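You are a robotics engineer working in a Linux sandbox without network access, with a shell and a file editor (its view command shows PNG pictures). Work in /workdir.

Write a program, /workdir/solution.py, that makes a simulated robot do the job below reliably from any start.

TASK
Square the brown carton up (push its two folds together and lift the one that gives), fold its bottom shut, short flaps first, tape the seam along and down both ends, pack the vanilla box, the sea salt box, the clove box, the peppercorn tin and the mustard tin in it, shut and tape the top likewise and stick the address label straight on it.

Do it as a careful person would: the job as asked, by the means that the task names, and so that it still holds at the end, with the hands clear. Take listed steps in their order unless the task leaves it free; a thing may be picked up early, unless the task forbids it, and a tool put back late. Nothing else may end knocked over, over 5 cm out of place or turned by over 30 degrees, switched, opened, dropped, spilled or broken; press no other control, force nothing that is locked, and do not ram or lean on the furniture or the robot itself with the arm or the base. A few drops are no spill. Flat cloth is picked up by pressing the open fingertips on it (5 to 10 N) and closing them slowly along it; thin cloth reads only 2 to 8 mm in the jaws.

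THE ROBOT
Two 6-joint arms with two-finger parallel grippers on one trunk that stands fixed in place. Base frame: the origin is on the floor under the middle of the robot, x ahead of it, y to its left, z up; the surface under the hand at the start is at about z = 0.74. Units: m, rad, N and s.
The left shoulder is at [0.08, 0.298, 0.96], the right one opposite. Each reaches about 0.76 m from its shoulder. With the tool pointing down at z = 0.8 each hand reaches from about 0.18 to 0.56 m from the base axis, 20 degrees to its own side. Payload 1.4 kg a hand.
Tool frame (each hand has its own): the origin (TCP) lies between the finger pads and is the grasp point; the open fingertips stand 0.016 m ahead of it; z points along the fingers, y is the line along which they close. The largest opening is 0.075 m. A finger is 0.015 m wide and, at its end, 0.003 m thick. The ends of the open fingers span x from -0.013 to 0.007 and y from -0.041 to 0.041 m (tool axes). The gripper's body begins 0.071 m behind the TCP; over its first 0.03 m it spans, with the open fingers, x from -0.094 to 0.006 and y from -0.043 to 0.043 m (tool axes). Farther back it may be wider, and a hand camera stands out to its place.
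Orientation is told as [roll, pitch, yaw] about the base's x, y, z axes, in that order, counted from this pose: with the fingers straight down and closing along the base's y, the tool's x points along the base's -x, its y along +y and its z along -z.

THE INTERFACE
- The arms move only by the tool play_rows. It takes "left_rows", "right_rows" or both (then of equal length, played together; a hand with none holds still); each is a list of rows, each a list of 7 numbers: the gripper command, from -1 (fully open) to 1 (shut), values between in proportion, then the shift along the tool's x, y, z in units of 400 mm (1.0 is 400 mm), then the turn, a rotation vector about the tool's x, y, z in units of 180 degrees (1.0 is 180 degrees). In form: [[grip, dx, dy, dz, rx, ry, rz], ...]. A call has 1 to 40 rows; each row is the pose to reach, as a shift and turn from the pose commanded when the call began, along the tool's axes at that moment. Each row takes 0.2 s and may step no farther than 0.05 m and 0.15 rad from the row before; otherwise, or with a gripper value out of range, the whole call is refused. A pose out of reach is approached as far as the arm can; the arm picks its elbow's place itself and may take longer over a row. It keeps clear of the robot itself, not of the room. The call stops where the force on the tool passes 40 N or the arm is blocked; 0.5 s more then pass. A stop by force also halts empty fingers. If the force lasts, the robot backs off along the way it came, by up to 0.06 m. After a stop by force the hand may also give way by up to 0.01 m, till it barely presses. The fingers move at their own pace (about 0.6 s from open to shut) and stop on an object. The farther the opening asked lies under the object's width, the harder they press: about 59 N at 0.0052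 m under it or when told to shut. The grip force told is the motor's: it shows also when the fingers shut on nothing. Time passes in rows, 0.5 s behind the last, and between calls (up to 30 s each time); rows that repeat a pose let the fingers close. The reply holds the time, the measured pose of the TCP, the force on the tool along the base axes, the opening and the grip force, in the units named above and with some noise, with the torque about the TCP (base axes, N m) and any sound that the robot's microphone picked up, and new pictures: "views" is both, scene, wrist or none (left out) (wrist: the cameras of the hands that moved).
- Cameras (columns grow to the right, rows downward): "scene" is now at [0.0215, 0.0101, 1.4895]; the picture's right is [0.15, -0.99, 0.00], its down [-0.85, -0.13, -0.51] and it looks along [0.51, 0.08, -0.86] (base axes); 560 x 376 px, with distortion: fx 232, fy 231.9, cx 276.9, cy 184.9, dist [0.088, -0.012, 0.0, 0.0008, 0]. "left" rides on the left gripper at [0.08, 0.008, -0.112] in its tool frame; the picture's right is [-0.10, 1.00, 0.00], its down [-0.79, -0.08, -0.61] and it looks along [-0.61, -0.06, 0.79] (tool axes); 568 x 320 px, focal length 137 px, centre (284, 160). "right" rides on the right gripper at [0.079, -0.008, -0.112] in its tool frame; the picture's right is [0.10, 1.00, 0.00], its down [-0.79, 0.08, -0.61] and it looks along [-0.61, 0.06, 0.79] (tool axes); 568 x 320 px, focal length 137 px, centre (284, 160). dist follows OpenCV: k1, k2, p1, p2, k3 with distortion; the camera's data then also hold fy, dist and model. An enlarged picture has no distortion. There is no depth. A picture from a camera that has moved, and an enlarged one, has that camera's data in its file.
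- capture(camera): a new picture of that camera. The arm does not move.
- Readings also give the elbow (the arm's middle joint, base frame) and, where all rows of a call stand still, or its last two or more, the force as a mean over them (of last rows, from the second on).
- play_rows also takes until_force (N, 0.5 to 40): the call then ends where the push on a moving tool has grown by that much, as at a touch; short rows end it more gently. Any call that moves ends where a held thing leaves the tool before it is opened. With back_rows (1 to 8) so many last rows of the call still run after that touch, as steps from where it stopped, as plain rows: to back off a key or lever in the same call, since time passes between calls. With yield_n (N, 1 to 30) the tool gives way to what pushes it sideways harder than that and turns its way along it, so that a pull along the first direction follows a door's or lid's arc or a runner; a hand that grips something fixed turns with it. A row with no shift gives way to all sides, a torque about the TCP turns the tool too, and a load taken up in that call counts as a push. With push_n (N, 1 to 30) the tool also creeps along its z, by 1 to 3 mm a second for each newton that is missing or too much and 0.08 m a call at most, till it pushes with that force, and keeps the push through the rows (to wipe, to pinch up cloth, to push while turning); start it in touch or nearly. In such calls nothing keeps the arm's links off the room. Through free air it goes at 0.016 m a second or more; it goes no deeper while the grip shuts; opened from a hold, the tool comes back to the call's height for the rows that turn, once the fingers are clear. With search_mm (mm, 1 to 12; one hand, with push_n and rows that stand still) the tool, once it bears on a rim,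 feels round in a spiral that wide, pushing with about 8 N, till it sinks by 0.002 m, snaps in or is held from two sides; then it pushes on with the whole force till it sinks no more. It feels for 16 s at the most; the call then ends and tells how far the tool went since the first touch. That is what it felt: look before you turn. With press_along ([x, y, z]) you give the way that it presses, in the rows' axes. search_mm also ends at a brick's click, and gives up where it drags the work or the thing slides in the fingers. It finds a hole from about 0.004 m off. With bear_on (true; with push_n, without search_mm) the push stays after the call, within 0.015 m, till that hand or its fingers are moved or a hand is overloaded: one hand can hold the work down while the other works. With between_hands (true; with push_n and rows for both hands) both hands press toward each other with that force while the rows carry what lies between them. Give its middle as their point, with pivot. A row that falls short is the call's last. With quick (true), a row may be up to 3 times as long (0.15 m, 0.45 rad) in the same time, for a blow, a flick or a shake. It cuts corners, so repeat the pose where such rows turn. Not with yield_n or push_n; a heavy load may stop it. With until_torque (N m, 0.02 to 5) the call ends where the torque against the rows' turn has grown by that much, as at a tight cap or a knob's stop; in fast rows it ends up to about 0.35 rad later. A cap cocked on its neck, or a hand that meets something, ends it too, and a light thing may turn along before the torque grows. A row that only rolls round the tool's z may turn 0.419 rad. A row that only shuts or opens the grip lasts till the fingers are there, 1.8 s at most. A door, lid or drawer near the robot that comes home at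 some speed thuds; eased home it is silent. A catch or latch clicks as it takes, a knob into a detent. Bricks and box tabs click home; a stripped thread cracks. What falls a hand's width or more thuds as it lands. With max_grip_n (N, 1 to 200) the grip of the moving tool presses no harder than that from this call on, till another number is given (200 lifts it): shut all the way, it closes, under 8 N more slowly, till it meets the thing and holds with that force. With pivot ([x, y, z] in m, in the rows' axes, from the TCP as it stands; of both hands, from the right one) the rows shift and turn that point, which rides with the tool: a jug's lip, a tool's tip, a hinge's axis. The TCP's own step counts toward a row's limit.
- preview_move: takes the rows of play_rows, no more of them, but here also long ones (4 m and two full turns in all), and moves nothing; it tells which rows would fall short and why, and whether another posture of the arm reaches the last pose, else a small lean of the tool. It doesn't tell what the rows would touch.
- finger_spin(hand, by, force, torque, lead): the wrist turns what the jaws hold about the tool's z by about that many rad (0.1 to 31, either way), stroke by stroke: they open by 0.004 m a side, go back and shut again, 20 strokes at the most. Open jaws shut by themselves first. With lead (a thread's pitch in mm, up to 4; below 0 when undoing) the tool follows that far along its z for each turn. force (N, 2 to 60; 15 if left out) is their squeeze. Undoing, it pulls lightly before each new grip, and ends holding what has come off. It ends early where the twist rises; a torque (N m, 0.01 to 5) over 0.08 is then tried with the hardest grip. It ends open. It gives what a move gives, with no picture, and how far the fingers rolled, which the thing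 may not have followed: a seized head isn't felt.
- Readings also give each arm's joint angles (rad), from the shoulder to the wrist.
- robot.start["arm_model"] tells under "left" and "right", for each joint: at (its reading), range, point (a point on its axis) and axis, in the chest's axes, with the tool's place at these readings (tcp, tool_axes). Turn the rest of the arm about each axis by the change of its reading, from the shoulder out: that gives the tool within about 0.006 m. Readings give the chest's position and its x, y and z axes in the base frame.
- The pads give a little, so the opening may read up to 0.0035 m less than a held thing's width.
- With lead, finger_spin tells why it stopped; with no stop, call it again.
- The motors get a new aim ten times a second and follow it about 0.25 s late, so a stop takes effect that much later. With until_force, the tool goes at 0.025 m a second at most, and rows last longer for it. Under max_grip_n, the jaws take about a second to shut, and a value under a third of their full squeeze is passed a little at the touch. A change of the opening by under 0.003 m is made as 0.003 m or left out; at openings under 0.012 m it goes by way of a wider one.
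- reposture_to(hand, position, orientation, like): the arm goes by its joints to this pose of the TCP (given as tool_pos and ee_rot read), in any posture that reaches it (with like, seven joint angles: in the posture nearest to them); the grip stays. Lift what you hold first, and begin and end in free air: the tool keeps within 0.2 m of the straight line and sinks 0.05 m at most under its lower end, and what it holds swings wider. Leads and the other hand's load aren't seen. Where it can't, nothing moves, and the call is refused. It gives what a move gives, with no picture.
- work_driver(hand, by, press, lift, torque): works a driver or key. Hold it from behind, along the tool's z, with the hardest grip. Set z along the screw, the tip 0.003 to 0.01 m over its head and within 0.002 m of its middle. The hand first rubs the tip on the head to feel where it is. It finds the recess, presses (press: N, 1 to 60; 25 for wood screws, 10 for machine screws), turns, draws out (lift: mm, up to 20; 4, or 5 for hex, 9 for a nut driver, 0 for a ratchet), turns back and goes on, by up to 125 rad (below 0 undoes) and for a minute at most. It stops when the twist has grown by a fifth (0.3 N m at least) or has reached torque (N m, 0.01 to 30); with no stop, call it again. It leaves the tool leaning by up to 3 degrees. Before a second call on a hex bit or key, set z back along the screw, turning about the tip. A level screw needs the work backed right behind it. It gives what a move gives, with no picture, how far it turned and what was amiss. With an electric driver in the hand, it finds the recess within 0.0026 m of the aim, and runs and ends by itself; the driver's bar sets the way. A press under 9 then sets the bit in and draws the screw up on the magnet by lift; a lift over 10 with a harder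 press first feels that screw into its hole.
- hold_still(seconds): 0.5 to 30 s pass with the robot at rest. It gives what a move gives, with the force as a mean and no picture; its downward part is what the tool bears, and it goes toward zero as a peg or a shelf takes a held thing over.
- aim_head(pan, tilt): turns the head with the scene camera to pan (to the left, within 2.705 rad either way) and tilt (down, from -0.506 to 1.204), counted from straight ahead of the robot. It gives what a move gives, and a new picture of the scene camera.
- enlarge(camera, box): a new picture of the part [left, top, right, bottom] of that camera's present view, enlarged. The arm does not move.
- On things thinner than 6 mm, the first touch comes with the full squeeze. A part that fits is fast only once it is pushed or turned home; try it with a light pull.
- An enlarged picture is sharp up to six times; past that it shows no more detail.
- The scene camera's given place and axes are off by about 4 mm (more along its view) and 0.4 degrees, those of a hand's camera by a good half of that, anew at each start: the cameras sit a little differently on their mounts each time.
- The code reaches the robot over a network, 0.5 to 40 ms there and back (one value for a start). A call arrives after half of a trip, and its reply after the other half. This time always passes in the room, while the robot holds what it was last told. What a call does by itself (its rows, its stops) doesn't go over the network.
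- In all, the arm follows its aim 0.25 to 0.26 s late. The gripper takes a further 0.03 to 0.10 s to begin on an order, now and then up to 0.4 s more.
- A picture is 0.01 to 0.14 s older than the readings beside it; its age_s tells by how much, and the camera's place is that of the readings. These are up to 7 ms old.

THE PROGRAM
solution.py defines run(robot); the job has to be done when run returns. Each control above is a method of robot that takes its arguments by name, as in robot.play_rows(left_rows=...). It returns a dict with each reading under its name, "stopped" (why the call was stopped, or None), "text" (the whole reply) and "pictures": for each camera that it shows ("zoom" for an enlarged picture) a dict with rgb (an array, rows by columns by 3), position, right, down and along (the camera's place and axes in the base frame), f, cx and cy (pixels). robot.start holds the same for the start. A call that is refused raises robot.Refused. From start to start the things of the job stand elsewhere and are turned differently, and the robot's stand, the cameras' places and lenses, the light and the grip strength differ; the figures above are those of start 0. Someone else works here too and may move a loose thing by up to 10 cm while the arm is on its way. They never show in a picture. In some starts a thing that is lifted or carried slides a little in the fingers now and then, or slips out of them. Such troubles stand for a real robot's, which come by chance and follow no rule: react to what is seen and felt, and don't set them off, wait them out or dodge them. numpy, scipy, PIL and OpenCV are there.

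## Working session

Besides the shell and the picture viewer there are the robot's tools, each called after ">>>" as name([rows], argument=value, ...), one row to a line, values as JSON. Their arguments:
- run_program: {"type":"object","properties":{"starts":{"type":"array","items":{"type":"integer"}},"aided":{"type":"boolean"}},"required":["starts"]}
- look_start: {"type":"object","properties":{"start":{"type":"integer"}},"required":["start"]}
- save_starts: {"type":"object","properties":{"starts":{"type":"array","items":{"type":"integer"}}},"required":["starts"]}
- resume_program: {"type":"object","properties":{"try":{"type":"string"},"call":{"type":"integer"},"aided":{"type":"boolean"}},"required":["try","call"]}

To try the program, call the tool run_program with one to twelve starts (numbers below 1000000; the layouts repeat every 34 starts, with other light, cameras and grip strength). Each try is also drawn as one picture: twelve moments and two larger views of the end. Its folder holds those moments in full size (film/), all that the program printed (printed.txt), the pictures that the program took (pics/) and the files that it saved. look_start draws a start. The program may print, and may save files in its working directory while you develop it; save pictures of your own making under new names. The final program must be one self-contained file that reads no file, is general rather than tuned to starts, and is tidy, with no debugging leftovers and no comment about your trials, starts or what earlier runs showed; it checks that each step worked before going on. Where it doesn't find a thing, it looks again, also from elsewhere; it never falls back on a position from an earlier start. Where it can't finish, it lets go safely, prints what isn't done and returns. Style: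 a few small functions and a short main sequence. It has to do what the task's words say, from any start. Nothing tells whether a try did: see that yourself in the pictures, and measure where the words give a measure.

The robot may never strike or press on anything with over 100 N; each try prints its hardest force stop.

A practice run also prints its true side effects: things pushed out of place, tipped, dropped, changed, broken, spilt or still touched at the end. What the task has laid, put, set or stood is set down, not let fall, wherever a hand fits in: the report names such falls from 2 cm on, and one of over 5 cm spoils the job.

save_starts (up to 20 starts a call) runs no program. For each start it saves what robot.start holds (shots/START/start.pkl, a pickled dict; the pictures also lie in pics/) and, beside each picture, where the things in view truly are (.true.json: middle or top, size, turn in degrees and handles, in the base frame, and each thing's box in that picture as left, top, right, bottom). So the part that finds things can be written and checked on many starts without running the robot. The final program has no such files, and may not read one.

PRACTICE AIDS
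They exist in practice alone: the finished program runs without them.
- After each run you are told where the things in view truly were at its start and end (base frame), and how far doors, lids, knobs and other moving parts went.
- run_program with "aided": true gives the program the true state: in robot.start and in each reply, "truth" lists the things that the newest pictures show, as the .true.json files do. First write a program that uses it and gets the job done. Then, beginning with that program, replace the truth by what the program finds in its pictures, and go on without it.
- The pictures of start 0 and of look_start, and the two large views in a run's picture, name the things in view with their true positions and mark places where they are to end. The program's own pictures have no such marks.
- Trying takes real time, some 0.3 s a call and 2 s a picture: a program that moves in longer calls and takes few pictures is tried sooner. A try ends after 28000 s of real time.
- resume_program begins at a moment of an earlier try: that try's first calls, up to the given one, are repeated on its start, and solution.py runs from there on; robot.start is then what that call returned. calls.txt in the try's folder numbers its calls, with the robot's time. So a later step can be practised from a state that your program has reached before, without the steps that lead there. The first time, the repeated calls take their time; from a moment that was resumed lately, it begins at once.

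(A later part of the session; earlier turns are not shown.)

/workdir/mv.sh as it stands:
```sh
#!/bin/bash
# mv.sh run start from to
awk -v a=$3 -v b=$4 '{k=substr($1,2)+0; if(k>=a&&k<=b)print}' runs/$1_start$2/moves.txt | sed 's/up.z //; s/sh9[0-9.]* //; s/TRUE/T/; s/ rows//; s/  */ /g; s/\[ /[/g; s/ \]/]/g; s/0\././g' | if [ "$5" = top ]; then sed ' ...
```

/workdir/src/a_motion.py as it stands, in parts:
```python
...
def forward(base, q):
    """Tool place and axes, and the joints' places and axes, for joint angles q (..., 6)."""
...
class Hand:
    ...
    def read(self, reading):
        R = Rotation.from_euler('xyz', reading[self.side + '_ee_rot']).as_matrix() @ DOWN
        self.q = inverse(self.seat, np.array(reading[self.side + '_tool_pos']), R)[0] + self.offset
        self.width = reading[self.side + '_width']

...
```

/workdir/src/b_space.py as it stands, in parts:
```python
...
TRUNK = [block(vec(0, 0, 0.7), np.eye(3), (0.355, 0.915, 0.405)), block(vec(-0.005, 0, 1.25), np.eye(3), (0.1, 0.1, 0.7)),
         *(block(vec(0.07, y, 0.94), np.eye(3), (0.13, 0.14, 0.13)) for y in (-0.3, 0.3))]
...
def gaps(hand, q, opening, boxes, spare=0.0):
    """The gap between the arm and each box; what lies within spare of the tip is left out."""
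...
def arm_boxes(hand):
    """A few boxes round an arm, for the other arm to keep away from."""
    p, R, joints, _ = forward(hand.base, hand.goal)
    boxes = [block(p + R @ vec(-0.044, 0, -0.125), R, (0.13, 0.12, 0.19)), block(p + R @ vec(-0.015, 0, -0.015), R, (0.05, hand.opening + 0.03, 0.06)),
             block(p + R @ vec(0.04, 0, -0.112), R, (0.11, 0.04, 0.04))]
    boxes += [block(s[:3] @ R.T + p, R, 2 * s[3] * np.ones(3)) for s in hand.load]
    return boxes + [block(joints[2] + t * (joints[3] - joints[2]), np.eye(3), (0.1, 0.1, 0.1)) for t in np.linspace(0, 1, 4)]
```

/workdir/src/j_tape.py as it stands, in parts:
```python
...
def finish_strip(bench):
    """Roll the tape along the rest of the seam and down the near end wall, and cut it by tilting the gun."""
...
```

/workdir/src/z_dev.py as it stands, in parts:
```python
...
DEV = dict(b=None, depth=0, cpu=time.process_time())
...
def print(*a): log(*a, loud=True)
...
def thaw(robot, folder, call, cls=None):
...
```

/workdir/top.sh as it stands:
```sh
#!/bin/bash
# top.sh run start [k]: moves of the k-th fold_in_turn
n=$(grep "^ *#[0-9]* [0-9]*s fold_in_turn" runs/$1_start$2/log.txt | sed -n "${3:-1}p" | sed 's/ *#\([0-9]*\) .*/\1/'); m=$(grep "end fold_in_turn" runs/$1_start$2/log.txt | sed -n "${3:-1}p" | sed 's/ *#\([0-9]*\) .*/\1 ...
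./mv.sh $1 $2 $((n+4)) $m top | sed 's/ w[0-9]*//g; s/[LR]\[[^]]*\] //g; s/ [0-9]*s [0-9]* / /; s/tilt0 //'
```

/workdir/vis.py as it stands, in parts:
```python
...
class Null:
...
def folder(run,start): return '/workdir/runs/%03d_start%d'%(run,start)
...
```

```bash
cd /workdir; ls runs/057_start58 runs/057_start58/film runs/057_start37/film; python3 -c "
from PIL import Image; import glob
for f in sorted(glob.glob('runs/057_start37/film/*.png'))[:2]: print(f, Image.open(f).size)"; grep -n "FINGERTIP *=" src/*.py; for s in 58 59 37 34; do n=$(grep "^ *#[0-9]* [0-9]*s fold_in_turn" runs/057_start$s/log.txt | head -1 | sed 's/ *#\([0-9]*\) .*/\1/'); grep "^#$((n+4)) " runs/057_start$s/replies.txt | grep -o "right_tool_pos[^|]*| right_ee_rot[^|]*|[^|]*|[^|]*|"; grep "calibrated" runs/057_start$s/log.txt; done
```

```text
runs/057_start37/film:
00_0s.png
01_35s.png
02_99s.png
03_164s.png
04_229s.png
05_359s.png
06_613s.png
07_841s.png
08_1053s.png
09_1242s.png
10_1563s.png
11_1771s.png

runs/057_start58:
calls.txt
cartons.pkl
film
film.png
fixed.pkl
log.txt
moves.txt
pics
printed.txt
replies.txt
solution.py
states.pkl
views.pkl

runs/057_start58/film:
00_0s.png
01_29s.png
02_75s.png
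03_136s.png
04_191s.png
05_268s.png
06_423s.png
07_556s.png
08_765s.png
09_955s.png
10_1270s.png
11_1371s.png
runs/057_start37/film/00_0s.png (640, 400)
runs/057_start37/film/01_35s.png (640, 400)
src/h_carton.py:5:FINGERTIP = vec(0.004, 0, 0.016)
right_tool_pos: [0.476, -0.0247, 0.8684] | right_ee_rot: [-0.031, -0.515, 1.103] | right_wrist_force: [-0.4, 1.5, 10.5] | right_torque: [-0.55, -0.22, -0.15] |
 #37 79s calibrated cart [  0.525   0.069 -18.763] tape(-9,-2,1) addr(-9,-4,-0) vani(-5,-5,-1) sea (-7,-7,-0) clov(-9,-9,-2) pepp(-7,-6,0) must(-3,-7,0) [ 0.  -0.3 -0.2  5.2  0.1 -0. ] [ 0.4  0.9 -1.3  2.7  1.1 -1.7]
right_tool_pos: [0.4745, -0.0397, 0.8543] | right_ee_rot: [-0.049, -0.471, 1.169] | right_wrist_force: [-3.1, -0.5, 6.0] | right_torque: [-0.19, 0.25, 0.02] |
 #39 76s calibrated cart [  0.439  -0.027 -24.725] tape(-1,10,1) addr(-2,8,-0) vani(-5,5,0) sea (-3,4,0) clov(-4,6,1) pepp(-6,1,0) must(-7,3,0) [-0.1  0.4 -0.9 -0.4 -2.3  4. ] [-0.  -0.4  0.3  1.3 -0.4  1.6]
right_tool_pos: [0.4784, -0.0318, 0.8662] | right_ee_rot: [-0.021, -0.486, 1.056] | right_wrist_force: [-0.1, 3.4, 13.0] | right_torque: [-0.73, -0.37, -0.18] |
 #38 72s calibrated cart [ 0.36  -0.006 13.522] tape(-7,-1,0) addr(-8,-1,0) vani(-9,-4,0) sea (-6,-2,1) clov(-5,-1,-2) pepp(-7,-2,0) must(-7,-4,0) [-0.1  0.7 -0.6  4.2 -1.1 -2.8] [ 0.2  0.6  1.3 -0.8  0.5 -1.3]
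right_tool_pos: [0.4675, -0.0173, 0.8692] | right_ee_rot: [-0.061, -0.51, 1.087] | right_wrist_force: [-0.5, 3.0, 11.7] | right_torque: [-0.66, -0.24, -0.17] |
 #56 106s calibrated cart [0.424 0.07  0.079] tape(-6,2,1) addr(-6,1,0) vani(-8,-0,1) sea (-6,-1,-0) clov(-8,-1,1) pepp(-6,-1,0) must(-6,-1,0) [-0.3 -0.2  0.4  2.9 -0.5 -1.6] [-0.   1.3 -0.2  1.9 -0.9 -0.2]
```

```bash
cd /workdir; python3 -c "
from PIL import Image
a=[Image.open('runs/057_start58/film/'+f).crop((120,20,520,320)).resize((800,600),Image.LANCZOS) for f in ('07_556s.png','10_1270s.png')]
im=Image.new('RGB',(1600,600)); im.paste(a[0],(0,0)); im.paste(a[1],(800,0)); im.save('pics/a.png')"
```

```text
(no output)
```

View /workdir/pics/a.png

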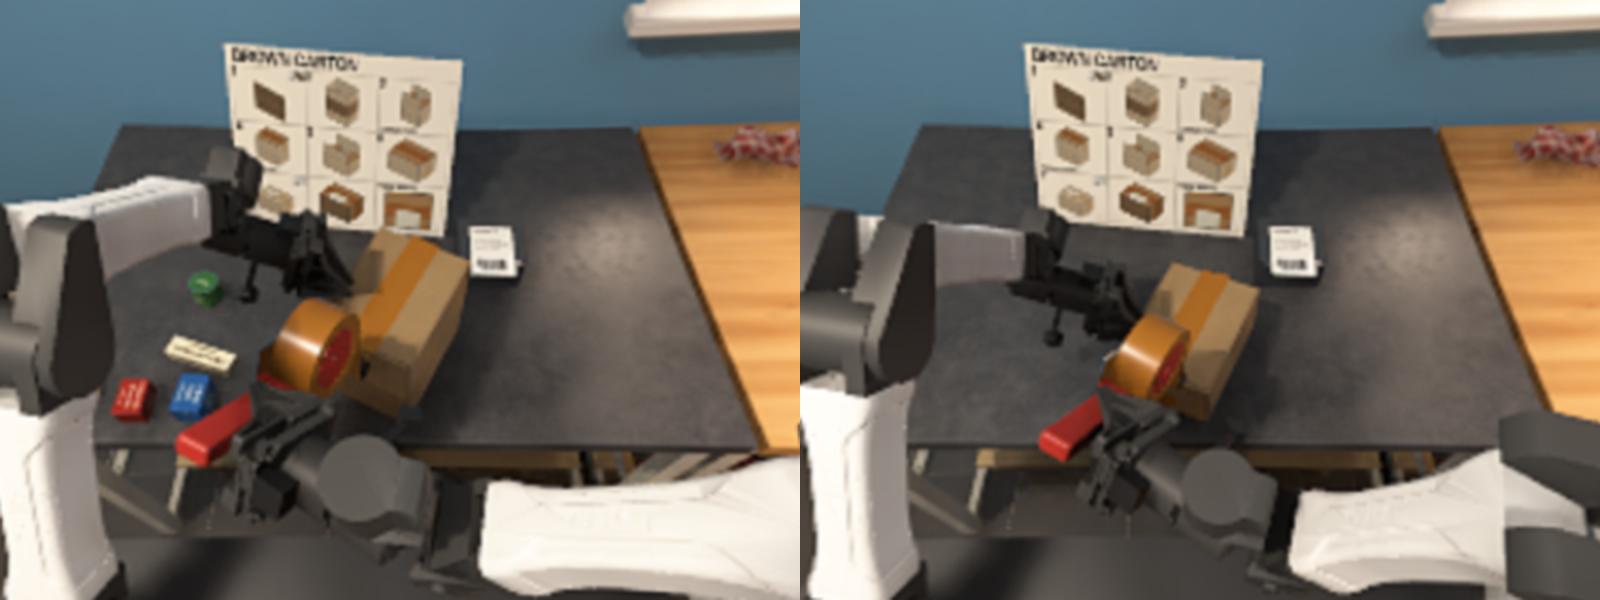

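```bash
cd /workdir; grep -B9 "FAILED fold_long_flaps the long flaps sprang" runs/057_start53/log.txt | head -20 | cut -c1-170;  grep -B8 "FAILED fold_long_flaps the long flaps sprang" runs/057_start65/log.txt | cut -c1-170; cat t3.py; cat src/d_things.py | sed -n '1,200p' | grep -n "class Carton" -A62
```

```text
   #143 418s fold_together .
    #157 433s end fold_together TRUE[ 0.48  -0.006  0.866] y63.9 up-z tilt0 sh91.7 bot 89,93,90,93 top 2,?,?,?
   #163 472s carton [ 0.486 -0.009 63.723] sh88.3 high [25. 91. -1. 88.] met0.67  TRUE[ 0.481 -0.006  0.866] y63.9 up-z tilt0 sh91.7 bot 53,93,53,93 top ?,?,?,?
   #163 472s carton [ 0.486 -0.009 63.724] sh88.3 high [25. 91. -0. 88.] met0.67  TRUE[ 0.481 -0.006  0.866] y63.9 up-z tilt0 sh91.7 bot 53,93,53,93 top ?,?,?,?
   #163 472s carton [ 0.486 -0.009 63.776] sh88.4 high [26. 91. 53. 88.] met0.87  TRUE[ 0.481 -0.006  0.866] y63.9 up-z tilt0 sh91.7 bot 53,93,53,93 top ?,?,?,?
   #163 472s carton [ 0.486 -0.009 63.708] sh88.3 high [53. 91. -0. 88.] met0.66  TRUE[ 0.481 -0.006  0.866] y63.9 up-z tilt0 sh91.7 bot 53,93,53,93 top ?,?,?,?
   #163 472s carton [ 0.486 -0.009 63.759] sh88.4 high [53. 91. 53. 88.] met0.87  TRUE[ 0.481 -0.006  0.866] y63.9 up-z tilt0 sh91.7 bot 53,93,53,93 top ?,?,?,?
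   #163 472s carton [ 0.486 -0.009 63.76 ] sh88.5 high [53. 91. 53. 88.] met0.87  TRUE[ 0.481 -0.006  0.866] y63.9 up-z tilt0 sh91.7 bot 53,93,53,93 top ?,?,?,?
   #163 472s carton [ 0.486 -0.009 63.716] sh88.3 high [90. 88. 90. 88.] met0.84  TRUE[ 0.481 -0.006  0.866] y63.9 up-z tilt0 sh91.7 bot 53,93,53,93 top ?,?,?,?
   #163 472s FAILED fold_long_flaps the long flaps sprang open
--
   #165 474s fold_together .
    #179 489s end fold_together TRUE[ 0.481 -0.006  0.866] y63.7 up-z tilt0 sh91.7 bot 85,93,86,93 top 2,?,1,?
   #185 528s carton [ 0.487 -0.009 63.51 ] sh88.5 high [26. 92. 54. 88.] met0.86  TRUE[ 0.481 -0.006  0.866] y63.7 up-z tilt0 sh91.8 bot 53,93,53,? top 1,?,?,?
   #185 528s carton [ 0.487 -0.009 63.501] sh88.3 high [26. 91.  0. 88.] met0.67  TRUE[ 0.481 -0.006  0.866] y63.7 up-z tilt0 sh91.8 bot 53,93,53,? top 1,?,?,?
   #185 528s carton [ 0.487 -0.009 63.517] sh88.4 high [26. 92. 53. 88.] met0.87  TRUE[ 0.481 -0.006  0.866] y63.7 up-z tilt0 sh91.8 bot 53,93,53,? top 1,?,?,?
   #185 528s carton [ 0.487 -0.009 63.48 ] sh88.4 high [53. 91.  0. 88.] met0.66  TRUE[ 0.481 -0.006  0.866] y63.7 up-z tilt0 sh91.8 bot 53,93,53,? top 1,?,?,?
   #185 528s carton [ 0.487 -0.009 63.502] sh88.4 high [53. 92. 53. 88.] met0.86  TRUE[ 0.481 -0.006  0.866] y63.7 up-z tilt0 sh91.8 bot 53,93,53,? top 1,?,?,?
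   #185 528s carton [ 0.487 -0.009 63.497] sh88.5 high [53. 92. 54. 88.] met0.86  TRUE[ 0.481 -0.006  0.866] y63.7 up-z tilt0 sh91.8 bot 53,93,53,? top 1,?,?,?
   #185 528s carton [ 0.487 -0.009 63.487] sh88.4 high [90. 92. 90. 88.] met0.83  TRUE[ 0.481 -0.006  0.866] y63.7 up-z tilt0 sh91.8 bot 53,93,53,? top 1,?,?,?
    #167 456s end fold_together TRUE[0.464 0.002 0.866] y63.4 up-z tilt0 sh91.6 bot 90,93,90,93 top 4,?,?,?
   #173 495s carton [ 0.463 -0.003 62.646] sh88.7 high [25. 91.  2. 89.] met0.72  TRUE[0.465 0.002 0.866] y63.3 up-z tilt0 sh91.5 bot 53,93,53,93 top 2,-0,?,?
   #173 495s carton [ 0.462 -0.003 62.631] sh88.7 high [25. 91.  0. 89.] met0.72  TRUE[0.465 0.002 0.866] y63.3 up-z tilt0 sh91.5 bot 53,93,53,93 top 2,-0,?,?
   #173 495s carton [ 0.462 -0.003 62.655] sh88.6 high [26. 91. 52. 88.] met0.90  TRUE[0.465 0.002 0.866] y63.3 up-z tilt0 sh91.5 bot 53,93,53,93 top 2,-0,?,?
   #173 495s carton [ 0.463 -0.003 62.663] sh88.8 high [53. 91.  0. 88.] met0.72  TRUE[0.465 0.002 0.866] y63.3 up-z tilt0 sh91.5 bot 53,93,53,93 top 2,-0,?,?
   #173 495s carton [ 0.463 -0.003 62.641] sh88.5 high [53. 91. 52. 88.] met0.89  TRUE[0.465 0.002 0.866] y63.3 up-z tilt0 sh91.5 bot 53,93,53,93 top 2,-0,?,?
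   #173 495s carton [ 0.463 -0.003 62.616] sh88.9 high [53. 91. 54. 88.] met0.89  TRUE[0.465 0.002 0.866] y63.3 up-z tilt0 sh91.5 bot 53,93,53,93 top 2,-0,?,?
   #173 495s carton [ 0.463 -0.003 62.641] sh88.8 high [90. 89. 90. 88.] met0.89  TRUE[0.465 0.002 0.866] y63.3 up-z tilt0 sh91.5 bot 53,93,53,93 top 2,-0,?,?
   #173 495s FAILED fold_long_flaps the long flaps sprang open
--
   #553 1419s seek cart [ 0.433 -0.055 66.009]
   #554 1419s carton [ 0.436 -0.054 66.385] sh90.3 high [16. 75.  2. 75.] met0.92  
   #554 1419s carton [ 0.436 -0.054 66.386] sh90.3 high [16. 75.  0. 75.] met0.92  
   #554 1419s carton [ 0.436 -0.054 66.55 ] sh90.4 high [18. 75. 20. 75.] met0.93  
   #554 1419s carton [ 0.437 -0.055 66.451] sh90.4 high [51. 75.  0. 75.] met0.82  
   #554 1419s carton [ 0.437 -0.055 66.451] sh90.4 high [51. 75. 20. 75.] met0.82  
   #554 1419s carton [ 0.437 -0.055 66.44 ] sh90.4 high [50. 75. 46. 75.] met0.83  
   #554 1419s carton [ 0.435 -0.054 66.481] sh90.5 high [90. 75. 90. 75.] met0.90  
   #554 1419s FAILED fold_long_flaps the long flaps sprang open
from vis import *
f=folder(int(sys.argv[1]),int(sys.argv[2])); ns=[int(x) for x in sys.argv[3:]]
ims=[(np.clip(unpack_view(v).rgb,0,1)**.8*255).astype('u1') for n,v,*r in records(f,'cartons') if n in ns]
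sheet(ims,2)
102:class Carton(Thing):
103-    """The carton: besides its place, its shear and the angles of the flaps at its two ends.
104-
105-    Its length runs along the y of its frame. It lies on a long wall, with the low flaps toward the
106-    robot, or stands with the high flaps up. Walls and flaps are counted far, left, near, right."""
107-
108-    def __init__(self):
109-        super().__init__('carton', [], lambda view: view.colour(34, 14, 0.22), range(-66, 114, 6), 0.35, print_size=0.004)
110-        self.shear, self.low, self.high, self.standing = 178.0, np.zeros(4), np.zeros(4), False
111-
112-    def but(self, **changes):
113-        """The carton as it would be after some changes."""
114-        other = copy.copy(self)
115-        vars(other).update(changes)
116-        return other
117-
118-    def braced(self):
119-        """Whether flaps that are folded in keep it from shearing."""
120-        return max(self.low[1], self.high[1]) > 60
121-
122-    def frame(self, place=None):
123-        """The middle of the squared carton, and its axes."""
124-        x, y, yaw = self.place if place is None else place
125-        above = BOARD + WIDTH / 2 if not self.standing else HEIGHT / 2 + (0.002 if self.low.min() > 60 else FLAP)
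126-        return vec(x, y, TABLE + above), rz(yaw)
127-
128-    def boxes(self, place=None):
129-        centre, F = self.frame(place)
130-        if not self.standing:
131-            return carton_panels(centre, F @ rz(90) @ rx(90), self.shear, self.low, self.high)
132-        return carton_panels(centre - F @ Y * WIDTH / 2 * np.cos(self.shear * DEG), F @ rz(90), self.shear, self.low, self.high)
133-
134-    def solids(self, place=None):
135-        return [prism(box) for box in self.boxes(place)]
136-
137-    def outline(self):
138-        return self.solids()
139-
140-    def flap(self, wall, angle, off, reach=0.06):
141-        """A point off the outer face of a high flap that is bent in by an angle, and the way into that face."""
142-        out, (s, c) = rz(90 * wall) @ X, (np.sin(angle * DEG), np.cos(angle * DEG))
143-        hinge = out * (LENGTH if wall % 2 else WIDTH) / 2 + Z * (HEIGHT / 2 - BOARD * (wall % 2))
144-        return self.at(*hinge + reach * (c * Z - s * out) + off * (c * out + s * Z)), self.frame()[1] @ -(c * out + s * Z)
145-
146-
147-def warmth(view):
148-    """Red less blue, in which brown card stands out from a grey table in any light."""
149-    return view.rgb[..., 0] - view.rgb[..., 2]
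```

```bash
cd /workdir; cat src/c_sight.py
```

```text
# ---------------------------------------------------------------- pictures

GRAIN = 0.004
CLOSING_IN = (0.012, 0.008, 0.005, 0.004, 0.004)


def prism(box):
    """A box as a solid: the corners of its lower and of its upper face."""
    corners = np.array([[[i, j, k] for i, j in ((-1, -1), (1, -1), (1, 1), (-1, 1))] for k in (-1, 1)])
    return box[:3] + (corners * box[3:6]) @ box[6:].reshape(3, 3).T


def drum(box):
    """The upright cylinder in a box, as a solid."""
    ring = apply(rz(np.arange(0, 360, 15)), X * 1.006)
    return box[:3] + (np.array([ring - Z, ring + Z]) * box[3:6]) @ box[6:].reshape(3, 3).T


def edges(solids):
    parts = [(np.stack([s, np.roll(s, 1, 1)], 2).reshape(-1, 2, 3), np.swapaxes(s, 0, 1)) for s in solids]
    return np.concatenate([part for pair in parts for part in pair])


def fill(shape, outlines):
    """A mask of the convex hulls of some sets of pixels."""
    mask = np.zeros(shape, np.uint8)
    for points in outlines:
        points = np.clip(points[np.isfinite(points).all(1)], -1e4, 1e4)
        if len(points):
            cv2.fillConvexPoly(mask, cv2.convexHull(np.round(16 * points - 8).astype(np.int32)), 1, shift=4)
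    return mask


def ramp(values, low, high):
    return np.clip((values - low) / (high - low), 0, 1)


class View:
    """A picture, its camera, and which of its pixels may be trusted."""

    def __init__(self, picture, balance=1.0):
        self.rgb = (picture['rgb'] / balance / 255).astype(np.float32)
        self.place = np.array(picture['position'], float)
        self.axes = Rotation.from_matrix(np.column_stack([picture[k] for k in ('right', 'down', 'along')])).as_matrix()
        self.focal = vec(picture['f'], picture.get('fy', picture['f']))
        self.middle = vec(picture['cx'], picture['cy'])
        self.lens = np.zeros(5) if picture.get('dist') is None else picture['dist']
        self.free = np.ones(self.rgb.shape[:2], np.float32)

    def moved(self, error):
        """The same picture, with its camera shifted and turned in its own axes."""
        view = copy.copy(self)
        view.place = self.place + self.axes @ error[:3]
        view.axes = self.axes @ Rotation.from_rotvec(error[3:]).as_matrix()
        return view

    def carried(self, before, after):
        """The same picture, with its camera carried along from one pose (place, axes) to another."""
        view, R = copy.copy(self), after[1] @ before[1].T
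        view.place, view.axes = after[0] + R @ (self.place - before[0]), R @ self.axes
        return view

    def project(self, points):
        x, y, z = np.moveaxis((points - self.place) @ self.axes, -1, 0)
        z = np.where(z > 0.01, z, np.nan)
        x, y, (k1, k2, p1, p2, k3) = x / z, y / z, self.lens
        r = x * x + y * y
        gain = 1 + r * (k1 + r * (k2 + r * k3))
        bent = [x * gain + 2 * p1 * x * y + p2 * (r + 2 * x * x), y * gain + p1 * (r + 2 * y * y) + 2 * p2 * x * y]
        return self.middle + self.focal * np.stack(bent, -1)

    def scale(self, points):
        """Pixels to a metre at these points."""
        return self.focal[0] / np.abs((points - self.place) @ self.axes[:, 2])

    @staticmethod
    def sample(image, pixels):
        at = np.nan_to_num(pixels.reshape(-1, 2), nan=-9.0) - 0.5
        return ndimage.map_coordinates(image, at.T[::-1], float, order=1).reshape(pixels.shape[:-1])

    def paint(self, solids, fine=1):
        return fill(np.multiply(self.free.shape, fine), [fine * self.project(s.reshape(-1, 3)) for s in solids])

    def without(self, solids, margin=2):
        """The same picture, with these solids and some pixels round them not to be trusted."""
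        view = copy.copy(self)
        view.free = self.free * (1 - cv2.dilate(self.paint(solids), np.ones((2 * margin + 1,) * 2, np.uint8)))
        return view

    def behind(self, centres, radii):
        """The same picture, with what these spheres hide not to be trusted."""
        view = copy.copy(self)
        view.free = self.free.copy()
        for pixel, radius in zip(self.project(centres), radii * self.scale(centres)):
            if np.abs(pixel).max() < 1e4:
                cv2.circle(view.free, pixel.astype(int).tolist(), int(radius + 1), 0, -1)
        return view

    def colour(self, hue, span, least, most=2.0):
        """How much each pixel has a hue within span degrees, and a saturation from least to most."""
        h, s, v = cv2.split(cv2.cvtColor(cv2.GaussianBlur(self.rgb, (0, 0), 0.6), cv2.COLOR_RGB2HSV))
        s = s * v / (v + 0.02)
        return ramp(np.abs(wrap(h - hue)), 1.3 * span, 0.8 * span) * ramp(s, 0.6 * least, 1.4 * least) * ramp(s, most + 0.1, most)

    def closed(self, image, point, size):
        """An image without the print and gaps that are smaller than size at this point."""
        width = 2 * int(min(size * self.scale(point), 30) / 2) + 1
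        return cv2.morphologyEx(image, cv2.MORPH_CLOSE, cv2.getStructuringElement(cv2.MORPH_ELLIPSE, (width, width)))

    def contrast(self, image, solids):
        """How much more of an image lies on some solids than round them."""
        inside = self.paint(solids)
        within, around = ((image * self.free * k).sum() / max((self.free * k).sum(), 1) for k in (inside, cv2.dilate(inside, np.ones((9, 9), np.uint8)) - inside))
        return within - around

    def rim(self, solids):
        """Points on the outline of solids, as edge numbers and places along them, with the outward directions."""
        ends = self.project(edges(solids))
        run = np.nan_to_num(ends[:, 1] - ends[:, 0])
        counts = np.minimum(np.linalg.norm(run, axis=1) / 3 + 0.7, 150).astype(int)
        index = np.repeat(np.arange(len(ends)), counts)
        along = np.concatenate([(np.arange(n) + 0.5) / max(n, 1) for n in counts])[:, None]
        pixels, normals = ends[index, 0] + along * run[index], unit(run[index, ::-1] * vec(1, -1))
        mask = self.paint(solids, 4)
        ahead, behind = (self.sample(mask, 4 * (pixels + step * normals)) > 0.5 for step in (0.5, -0.5))
        normals[ahead] *= -1
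        keep = (ahead != behind) & (self.sample(mask, 4 * (pixels + 3 * normals)) < 0.5) & (self.sample(self.free, pixels) > 0.99)
        return index[keep], along[keep], normals[keep]

    def seek(self, image, pixels, normals, reach):
        """Where, within reach along the normals, the image falls most steeply, and by how much."""
        steps = np.linspace(-1.5, 1.5, 49)
        line = pixels[:, None] + (reach[:, None] * steps)[..., None] * normals[:, None]
        values, free = self.sample(image, line), self.sample(self.free, line)
        fall = ndimage.correlate1d(values, vec(1, 2, 3, 3, 3, 0, -3, -3, -3, -2, -1) / 12, axis=1)
        fall = np.where(ndimage.minimum_filter1d(free, 11, axis=1) > 0.99, fall, 0)
        best = 8 + (fall * (1 - 0.3 * steps ** 2))[:, 8:-8].argmax(1)
        a, b, c = (fall[np.arange(len(best)), best + k] for k in (-1, 0, 1))
        return reach * (steps[best] + np.clip((a - c) / np.minimum(2 * (a - 2 * b + c), -1e-9), -1, 1) / 16), b


def match(model, images, guess, spread, reaches, start=None):
    """Adjust the numbers of a model until its outlines lie on the edges of some images.

    model(numbers) gives a view and a list of solids for each image. The search narrows through
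    reaches (m). Returns the numbers and, for each image, the part of the outline that met an edge."""
    def outline(numbers, rims):
        points = []
        for (view, solids), (index, along, _) in zip(model(numbers), rims):
            ends = edges(solids)[index]
            points.append(ends[:, 0] + along * (ends[:, 1] - ends[:, 0]))
            yield view, points[-1], view.project(points[-1])

    state = np.zeros(len(guess)) if start is None else (start - guess) / spread
    for reach in reaches:
        numbers = guess + spread * state
        rims = [view.rim(solids) for view, solids in model(numbers)]
        found = []
        for (view, points, pixels), image, (_, _, normals) in zip(outline(numbers, rims), images, rims):
            span = np.clip(reach * view.scale(points), 2, 60)
            offset, fall = view.seek(image, pixels, normals, span)
            strength = ramp(fall / max(np.percentile(np.append(fall, 0), 75), 0.05), 0.25, 0.7)
            found.append((pixels, normals, offset, span, strength))
        pixels, normals, offset, span, strength = map(np.concatenate, zip(*found))
        shifted = [np.concatenate([p for _, _, p in outline(numbers + 0.01 * step, rims)]) for step in np.diag(spread)]
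        slope = np.nan_to_num(((np.array(shifted) - pixels) * normals).sum(-1).T / 0.01)
        step = np.zeros(len(guess))
        for tolerance in (0.6, 0.4, 0.25, 0.2, 0.2):
            weight = strength / (1 + ((offset - slope @ step) / (tolerance * span)) ** 2) / (0.5 * span) ** 2
            step = np.linalg.solve(slope.T @ (weight[:, None] * slope) + np.eye(len(guess)), slope.T @ (weight * offset) - state)
        state = state + step
    met = [(s * (np.abs(o) < 0.6 * r)).sum() / max(len(s), 12) for _, _, o, r, s in found]
    return guess + spread * state, np.array(met)


def ground(low, high):
    """A grid of points on the plane of the table; x runs down the rows."""
    xs, ys = (np.arange(a, b, GRAIN) + GRAIN / 2 for a, b in zip(low, high))
    return np.stack(np.meshgrid(xs, ys, [TABLE], indexing='ij'), -1)[:, :, 0]


def search(view, image, shape, yaws, low, high, count=1, border=0.012):
    """The places (x, y, yaw) between two corners where a shape best covers what stands out in an image, with scores."""
    def shadows(place):
        corners = [s.reshape(-1, 3) - view.place for s in shape(place)]
        return [(view.place + c * (TABLE - view.place[2]) / c[:, 2:])[:, 1::-1] - place[1::-1] for c in corners]

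    reach = np.abs(np.vstack(shadows(vec(*high, yaws[0])))).max() + 0.05
    points = ground(low - reach, high + reach)
    pixels = view.project(points)
    free = view.sample(view.free, pixels).astype(np.float32)
    plan = view.sample(image, pixels).astype(np.float32) * free
    scores = []
    for yaw in yaws:
        outlines = shadows(vec(*(low + high) / 2, yaw))
        half = int((np.abs(np.vstack(outlines)).max() + border) / GRAIN) + 1
        inside = fill((2 * half + 1,) * 2, [s / GRAIN + half + 0.5 for s in outlines])
        ring = cv2.dilate(inside, np.ones((3, 3), np.uint8), iterations=round(border / GRAIN)) - inside
        within, around, seen = (cv2.filter2D(a, -1, k / np.float32(k.sum()), borderType=cv2.BORDER_CONSTANT)
                                for a, k in ((plan, inside), (plan, ring), (free, ring)))
        scores.append(within - around / np.maximum(seen, 0.3))
    places, turns = points[..., :2].reshape(-1, 2), np.argmax(scores, 0).ravel()
    score = np.where(((places > low) & (places < high)).all(1), np.max(scores, 0).ravel(), -9)
    for _ in range(count):
        best = score.argmax()
        yield vec(*places[best], yaws[turns[best]]), score[best]
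        score[np.linalg.norm(places - places[best], axis=1) < 0.06] = -9


def table_corners(view):
    """The near right and the far left corner of the table: its first long straight edges seen from the middle."""
    points = ground(vec(0.15, -0.85), vec(1.0, 0.85))
    plan = np.stack([view.sample(view.rgb[..., k], view.project(points)) for k in range(3)], -1)
    plan = np.log(ndimage.gaussian_filter(plan, (0.7, 0.7, 0)) + 0.05)
    xs, ys = points[:, 0, 0], points[0, :, 1]
    across = np.median(np.abs(np.gradient(plan, axis=0)).sum(-1)[:, np.abs(ys) < 0.45], 1)
    along = np.median(np.abs(np.gradient(plan, axis=1)).sum(-1)[xs > 0.35], 0)
    near = xs[(across > 0.07 + 1.5 * np.median(across)) & (xs < 0.42)].max(initial=0.19)
    sides = ys[(along > 0.07 + 1.5 * np.median(along)) & (np.abs(ys) > 0.4)]
    return vec(near, sides[sides < 0].max(initial=-0.8)), vec(0.9, sides[sides > 0].min(initial=0.8))


def colour_cast(view):
    """The colour of the light, from the darker half of the grey table."""
    pixels = view.project(ground(vec(0.35, -0.4), vec(0.9, 0.4))[::5, ::5]).reshape(-1, 2)
    colours = np.stack([view.sample(view.rgb[..., k], pixels) for k in range(3)], -1) + 0.01
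    colours = colours[colours.max(1) <= np.median(colours.max(1))]
    return np.median(colours / colours.mean(1, keepdims=True), 0)
```

```bash
cd /workdir; ./mv.sh 057 57 200 212 | cut -c1-200; grep -E "^#20[5-8] " runs/057_start57/replies.txt | sed 's/left_ee_rot.*left_joint/ /; s/chest pos.*tilt[^|]*|//' | cut -c1-800; tail -12 runs/057_start57/log.txt | cut -c1-200
```

```text
#200 551s 22 L[.437 .043 .916] e[-5 1 -5] w50 R[.592 -.045 .863] e[-6 4 -6] w22 F[-1 2 14] F[11 -4 -3] T[.494 .014 .866] y6.2 tilt0 bot 90,93,90,93 
#201 557s 28 L[.437 .043 .916] e[-4 1 -6] w50 R[.527 -.005 .929] e[16 -6 -2] w22 F[-1 2 13] F[6 1 5] T[.494 .014 .866] y6.2 tilt0 bot 90,93,90,93 
#202 560s 8 L[.426 .049 .952] e[2 -2 2] w50 R[.527 -.004 .929] e[16 -6 -2] w22 F[3 -2 -1] F[3 0 4] T[.494 .014 .866] y6.2 tilt0 bot 90,93,90,93 
#203 563s 14 L[.497 .074 .947] e[3 2 2] w20 R[.526 -.004 .929] e[15 -5 -2] w22 F[-4 0 0] F[3 0 4] T[.494 .014 .866] y6.3 tilt0 bot 90,93,90,93 
#204 564s 2 L[.495 .072 .947] e[1 0 1] w20 R[.526 -.004 .929] e[15 -5 -2] w22 F[-1 0 0] F[3 0 3] T[.494 .014 .866] y6.3 tilt0 bot 90,93,90,93 
#205 566s 8 L[.494 .074 .916] e[0 2 -6] w20 R[.526 -.004 .929] e[15 -5 -2] w22 F[-4 0 14] F[5 1 4] T[.494 .014 .866] y6.3 tilt0 bot 90,93,90,93 
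#207 574s 6 L[.496 .072 .922] e[1 1 -2] w20 R[.38 .067 .9] e[10 6 21] w22 F[0 -1 1] F[1 0 -4] T[.494 .014 .866] y6.3 tilt0 bot 90,93,90,93 
#209 588s 51 L[.496 .072 .922] e[1 1 -2] w20 R[.463 -.526 .809] e[3 14 -11] w22 F[0 -1 0] F[2 -3 -3] T[.494 .014 .866] y6.3 tilt0 bot 90,93,90,93 
#210 589s 2 L[.496 .071 .922] e[0 1 -2] w20 R[.459 -.535 .819] e[-1 5 -1] w22 F[-2 -1 1] F[1 -2 -5] T[.494 .014 .866] y6.3 tilt0 bot 90,93,90,93 
#211 591s 5 L[.496 .071 .922] e[0 1 -2] w20 R[.467 -.535 .746] e[7 5 0] w22 F[0 0 1] F[0 0 -3] T[.494 .014 .866] y6.3 tilt0 bot 90,93,90,93 
#212 594s 11 L[.496 .071 .922] e[0 1 -2] w20 R[.458 -.532 .81] e[-2 8 -10] w60 F[0 0 0] F[2 0 -3] T[.494 .014 .866] y6.3 tilt0 bot 90,93,90,93 
#205 play_rows clock: 565.9 | left_tool_pos: [0.4956, 0.0906, 0.9274] |   angles: [0.164, 0.656, 0.0, 1.421, 0.761, 0.412, -1.239] | left_elbow: [0.2392, 0.2699, 1.1691] | right_tool_pos: [0.534, -0.0072, 1.1513] | right_ee_rot: [-1.065, -1.461, 2.068] | right_wrist_force: [4.6, 1.3, 3.9] | right_torque: [0.04, 0.1, 0.09] | right_width: 0.0219 | right_finger_force: 54.1 | right_joint angles: [0.391, 0.257, 0.0, 1.581, -0.202, 0.962, -0.133] | right_elbow: [0.141, -0.2671, 1.2149] | left joints allow a turn about the tool's z of: [0.698, -3.491] | chest position: [-0.0002, 0.0001, 0.9601] | chest axes: [[1.0, 0.0, 0.0002], [0.0, 1.0, 0.0], [-0.0002, 0.0, 1.0]] | head pan, tilt: [0.002, 0.998]
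#206 play_rows clock: 572.4 | left_tool_pos: [0.4972, 0.0871, 0.9345] |   angles: [0.164, 0.653, 0.0, 1.417, 0.747, 0.382, -1.237] | left_elbow: [0.2379, 0.271, 1.17] | right_tool_pos: [0.2373, 0.1539, 1.0414] | right_ee_rot: [-1.463, -0.646, 2.429] | right_wrist_force: [0.1, 0.1, -2.4] | right_torque: [0.11, 0.3, 0.02] | right_width: 0.0219 | right_finger_force: 53.2 | right_joint angles: [1.424, 0.152, 0.0, 2.21, -0.691, 2.07, -0.874] | right_elbow: [0.0689, -0.2411, 1.221] | right joints allow a turn about the tool's z of: [2.967, -1.047] |  heard: rip, rip, rip | stops so far: 1 | stopped in row 27 (right hand): the arm was blocked; the commanded pose is now the measured one
#207 play_rows clock: 574.1 | left_tool_pos: [0.4978, 0.0885, 0.9329] |   angles: [0.164, 0.653, 0.0, 1.417, 0.749, 0.398, -1.237] | left_elbow: [0.2379, 0.271, 1.17] | right_tool_pos: [0.2395, 0.1537, 1.0587] | right_ee_rot: [-1.55, -0.625, 2.466] | right_wrist_force: [1.4, 0.3, -3.7] | right_mean force: [0.76, 0.91, -3.91] | right_torque: [0.07, 0.27, 0.07] | right_width: 0.0219 | right_finger_force: 53.6 | right_joint angles: [1.428, 0.152, 0.0, 2.211, -0.773, 2.091, -0.935] | right_elbow: [0.0682, -0.241, 1.2211] | right joints allow a turn about the tool's z of: [2.967, -1.047] |  stops so far: 1
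#208 play_rows clock: 583.6 | left_tool_pos: [0.4977, 0.0884, 0.9329] |   angles: [0.164, 0.653, 0.0, 1.417, 0.749, 0.398, -1.237] | left_elbow: [0.238, 0.2701, 1.1697] | right_tool_pos: [0.4975, -0.3345, 1.1063] | right_ee_rot: [0.42, -0.815, -0.972] | right_wrist_force: [-4.6, 0.5, -9.1] | right_torque: [-0.18, -0.22, -0.04] | right_width: 0.0219 | right_finger_force: 54.1 | right_joint angles: [-0.019, 0.066, 0.0, 1.471, 0.75, 1.88, 0.628] | right_elbow: [0.098, -0.301, 1.2229] | right joints allow a turn about the tool's z of: [1.396, -2.793] |  heard: snap | stops so far: 1
  #206 572s heard: rip, rip, rip
  #206 572s FAILED finish_strip stopped in row 27 (right hand): the arm was blocked; the commanded pose is now the measured one
  #206 572s end finish_strip TRUE[0.494 0.014 0.866] y60.3 up-z tilt0 sh92.0 bot 90,93,90,93 top ?,?,1,?
 #206 572s FAILED tape_seam stopped in row 27 (right hand): the arm was blocked; the commanded pose is now the measured one
 #206 572s end tape_seam TRUE[0.494 0.014 0.866] y60.3 up-z tilt0 sh92.0 bot 90,93,90,93 top ?,?,1,?
#206 572s Stopped: stopped in row 27 (right hand): the arm was blocked; the commanded pose is now the measured one. Not done: taping its bottom, packing it, shutting its top, taping its top, putting t
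#206 572s let_go
 #207 574s lay_gun [ 0.46 -0.54 50.  ] 0.08
  #208 584s heard: snap
  #212 594s end lay_gun TRUE[0.494 0.014 0.866] y60.3 up-z tilt0 sh92.0 bot 90,93,90,93 top ?,?,1,?
 #215 603s end let_go TRUE[0.494 0.014 0.866] y60.2 up-z tilt0 sh92.0 bot 90,93,90,? top 2,-0,?,?
#215 603s END cpu 63 TRUE[0.494 0.014 0.866] y60.2 up-z tilt0 sh92.0 bot 90,93,90,? top 2,-0,?,?
```

```bash
cd /workdir; cat > t5.py <<'E'
from vis import *
import re
def rep(f,n):
    l=[l for l in open(f+'/replies.txt') if l.startswith('#%d '%n)][0]; d={}
    for p in l.split(' | '):
        k,_,v=p.partition(': ')
        try: d[k]=eval(v)
        except Exception: pass
    return d
f=folder(57,57); b=thaw(Null(),f,205)
out=[]
class Stop(Exception): pass
def play(frames,**k): out.extend(frames); raise Stop
b.play=play
try: finish_strip(b)
except Stop: pass
h=b.right; print(len(out))
for i in range(20,len(out)): print(i+1,out[i][h][0]-h.offset,(out[i][h][0]-out[i][h][2]).round(3), gaps(h,out[i][h][2],.022,TRUNK+arm_boxes(b.left)).round(3)[:4])
h.read(rep(f,206)); print('meas',h.q-h.offset); print(forward(h.base,h.q)[2])
E
python3 t5.py; for s in 58 59 34 65 37 43; do grep -h "right_joint" runs/057_start$s/replies.txt | sed 's/.*right_joint angles: \[\([^,]*\),.*/\1/' | sort -g | tail -1; done
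```

```text
1.353
1.374
1.426
1.435
1.365
1.346Traceback (most recent call last):
  File "/workdir/t5.py", line 15, in <module>
    try: finish_strip(b)
         ~~~~~~~~~~~~^^^
  File "/workdir/src/z_dev.py", line 96, in g
    keep('states', (b.robot.n, name, freeze(b))); log(name, *[brief(x) for x in a]); DEV['depth'] += 1
                                                  ~~~^^^^^^^^^^^^^^^^^^^^^^^^^^^^^^
  File "/workdir/src/z_dev.py", line 28, in log
    s = DEV['b'].robot; line = '#%d %.0fs ' % (s.n, s.t) + ' '.join(str(x) for x in a)
        ^^^^^^^^^^^^^^
AttributeError: 'NoneType' object has no attribute 'robot'
```

```bash
cd /workdir; cat >> vis.py <<'E'
def rep(f,n):
    l=[l for l in open(f+'/replies.txt') if l.startswith('#%d '%n)][0]; d={}
    for p in l.split(' | '):
        k,_,v=p.partition(': ')
        try: d[k]=eval(v)
        except Exception: pass
    return d
def log(*a,**k): pass
def keep(*a): pass
def load(run,start,n):
    b=DEV['b']=thaw(Null(),folder(run,start),n); return b
E
rm -f states.pkl; cat > t5.py <<'E'
from vis import *
f=folder(57,57); b=load(57,57,205)
out=[]
class Stop(Exception): pass
def play(frames,**k): out.extend(frames); raise Stop
b.play=play
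try: finish_strip(b)
except Stop: pass
h=b.right; print(len(out))
for i in range(20,len(out)): print(i+1,out[i][h][0]-h.offset,(out[i][h][0]-out[i][h][2]).round(3), gaps(h,out[i][h][2],.022,TRUNK+arm_boxes(b.left)).round(3)[:4])
h.read(rep(f,206)); print('meas',h.q-h.offset); print(forward(h.base,h.q)[2])
E
python3 t5.py
```

```text
27
21 [ 1.176 -0.074  2.037 -0.508  0.236 -0.633] [ 0.005 -0.015 -0.012 -0.105  0.018 -0.048] [0.182 0.09  0.156 0.211]
22 [ 1.253 -0.048  2.062 -0.557  0.323 -0.716] [ 0.005 -0.015 -0.011 -0.1    0.019 -0.052] [0.17  0.073 0.153 0.187]
23 [ 1.324 -0.012  2.084 -0.614  0.404 -0.8  ] [ 0.005 -0.014 -0.01  -0.095  0.02  -0.055] [0.158 0.057 0.149 0.162]
24 [ 1.353  0.016  2.112 -0.671  0.436 -0.843] [ 0.005 -0.014 -0.009 -0.092  0.02  -0.056] [0.147 0.051 0.145 0.146]
25 [ 1.379  0.048  2.139 -0.73   0.467 -0.887] [ 0.005 -0.014 -0.009 -0.09   0.02  -0.058] [0.137 0.044 0.141 0.131]
26 [ 1.405  0.084  2.162 -0.79   0.497 -0.931] [ 0.005 -0.014 -0.008 -0.087  0.02  -0.059] [0.126 0.038 0.137 0.115]
27 [ 1.429  0.125  2.183 -0.852  0.524 -0.975] [ 0.005 -0.014 -0.007 -0.085  0.02  -0.06 ] [0.115 0.032 0.134 0.1  ]
meas [ 1.425  0.151  2.209 -0.691  0.499 -0.875]
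[[ 0.079 -0.303  0.959]
 [ 0.082 -0.283  0.959]
 [ 0.089 -0.242  1.22 ]
 [ 0.122 -0.033  1.083]
 [ 0.133  0.039  1.069]
 [ 0.133  0.039  1.069]]
```

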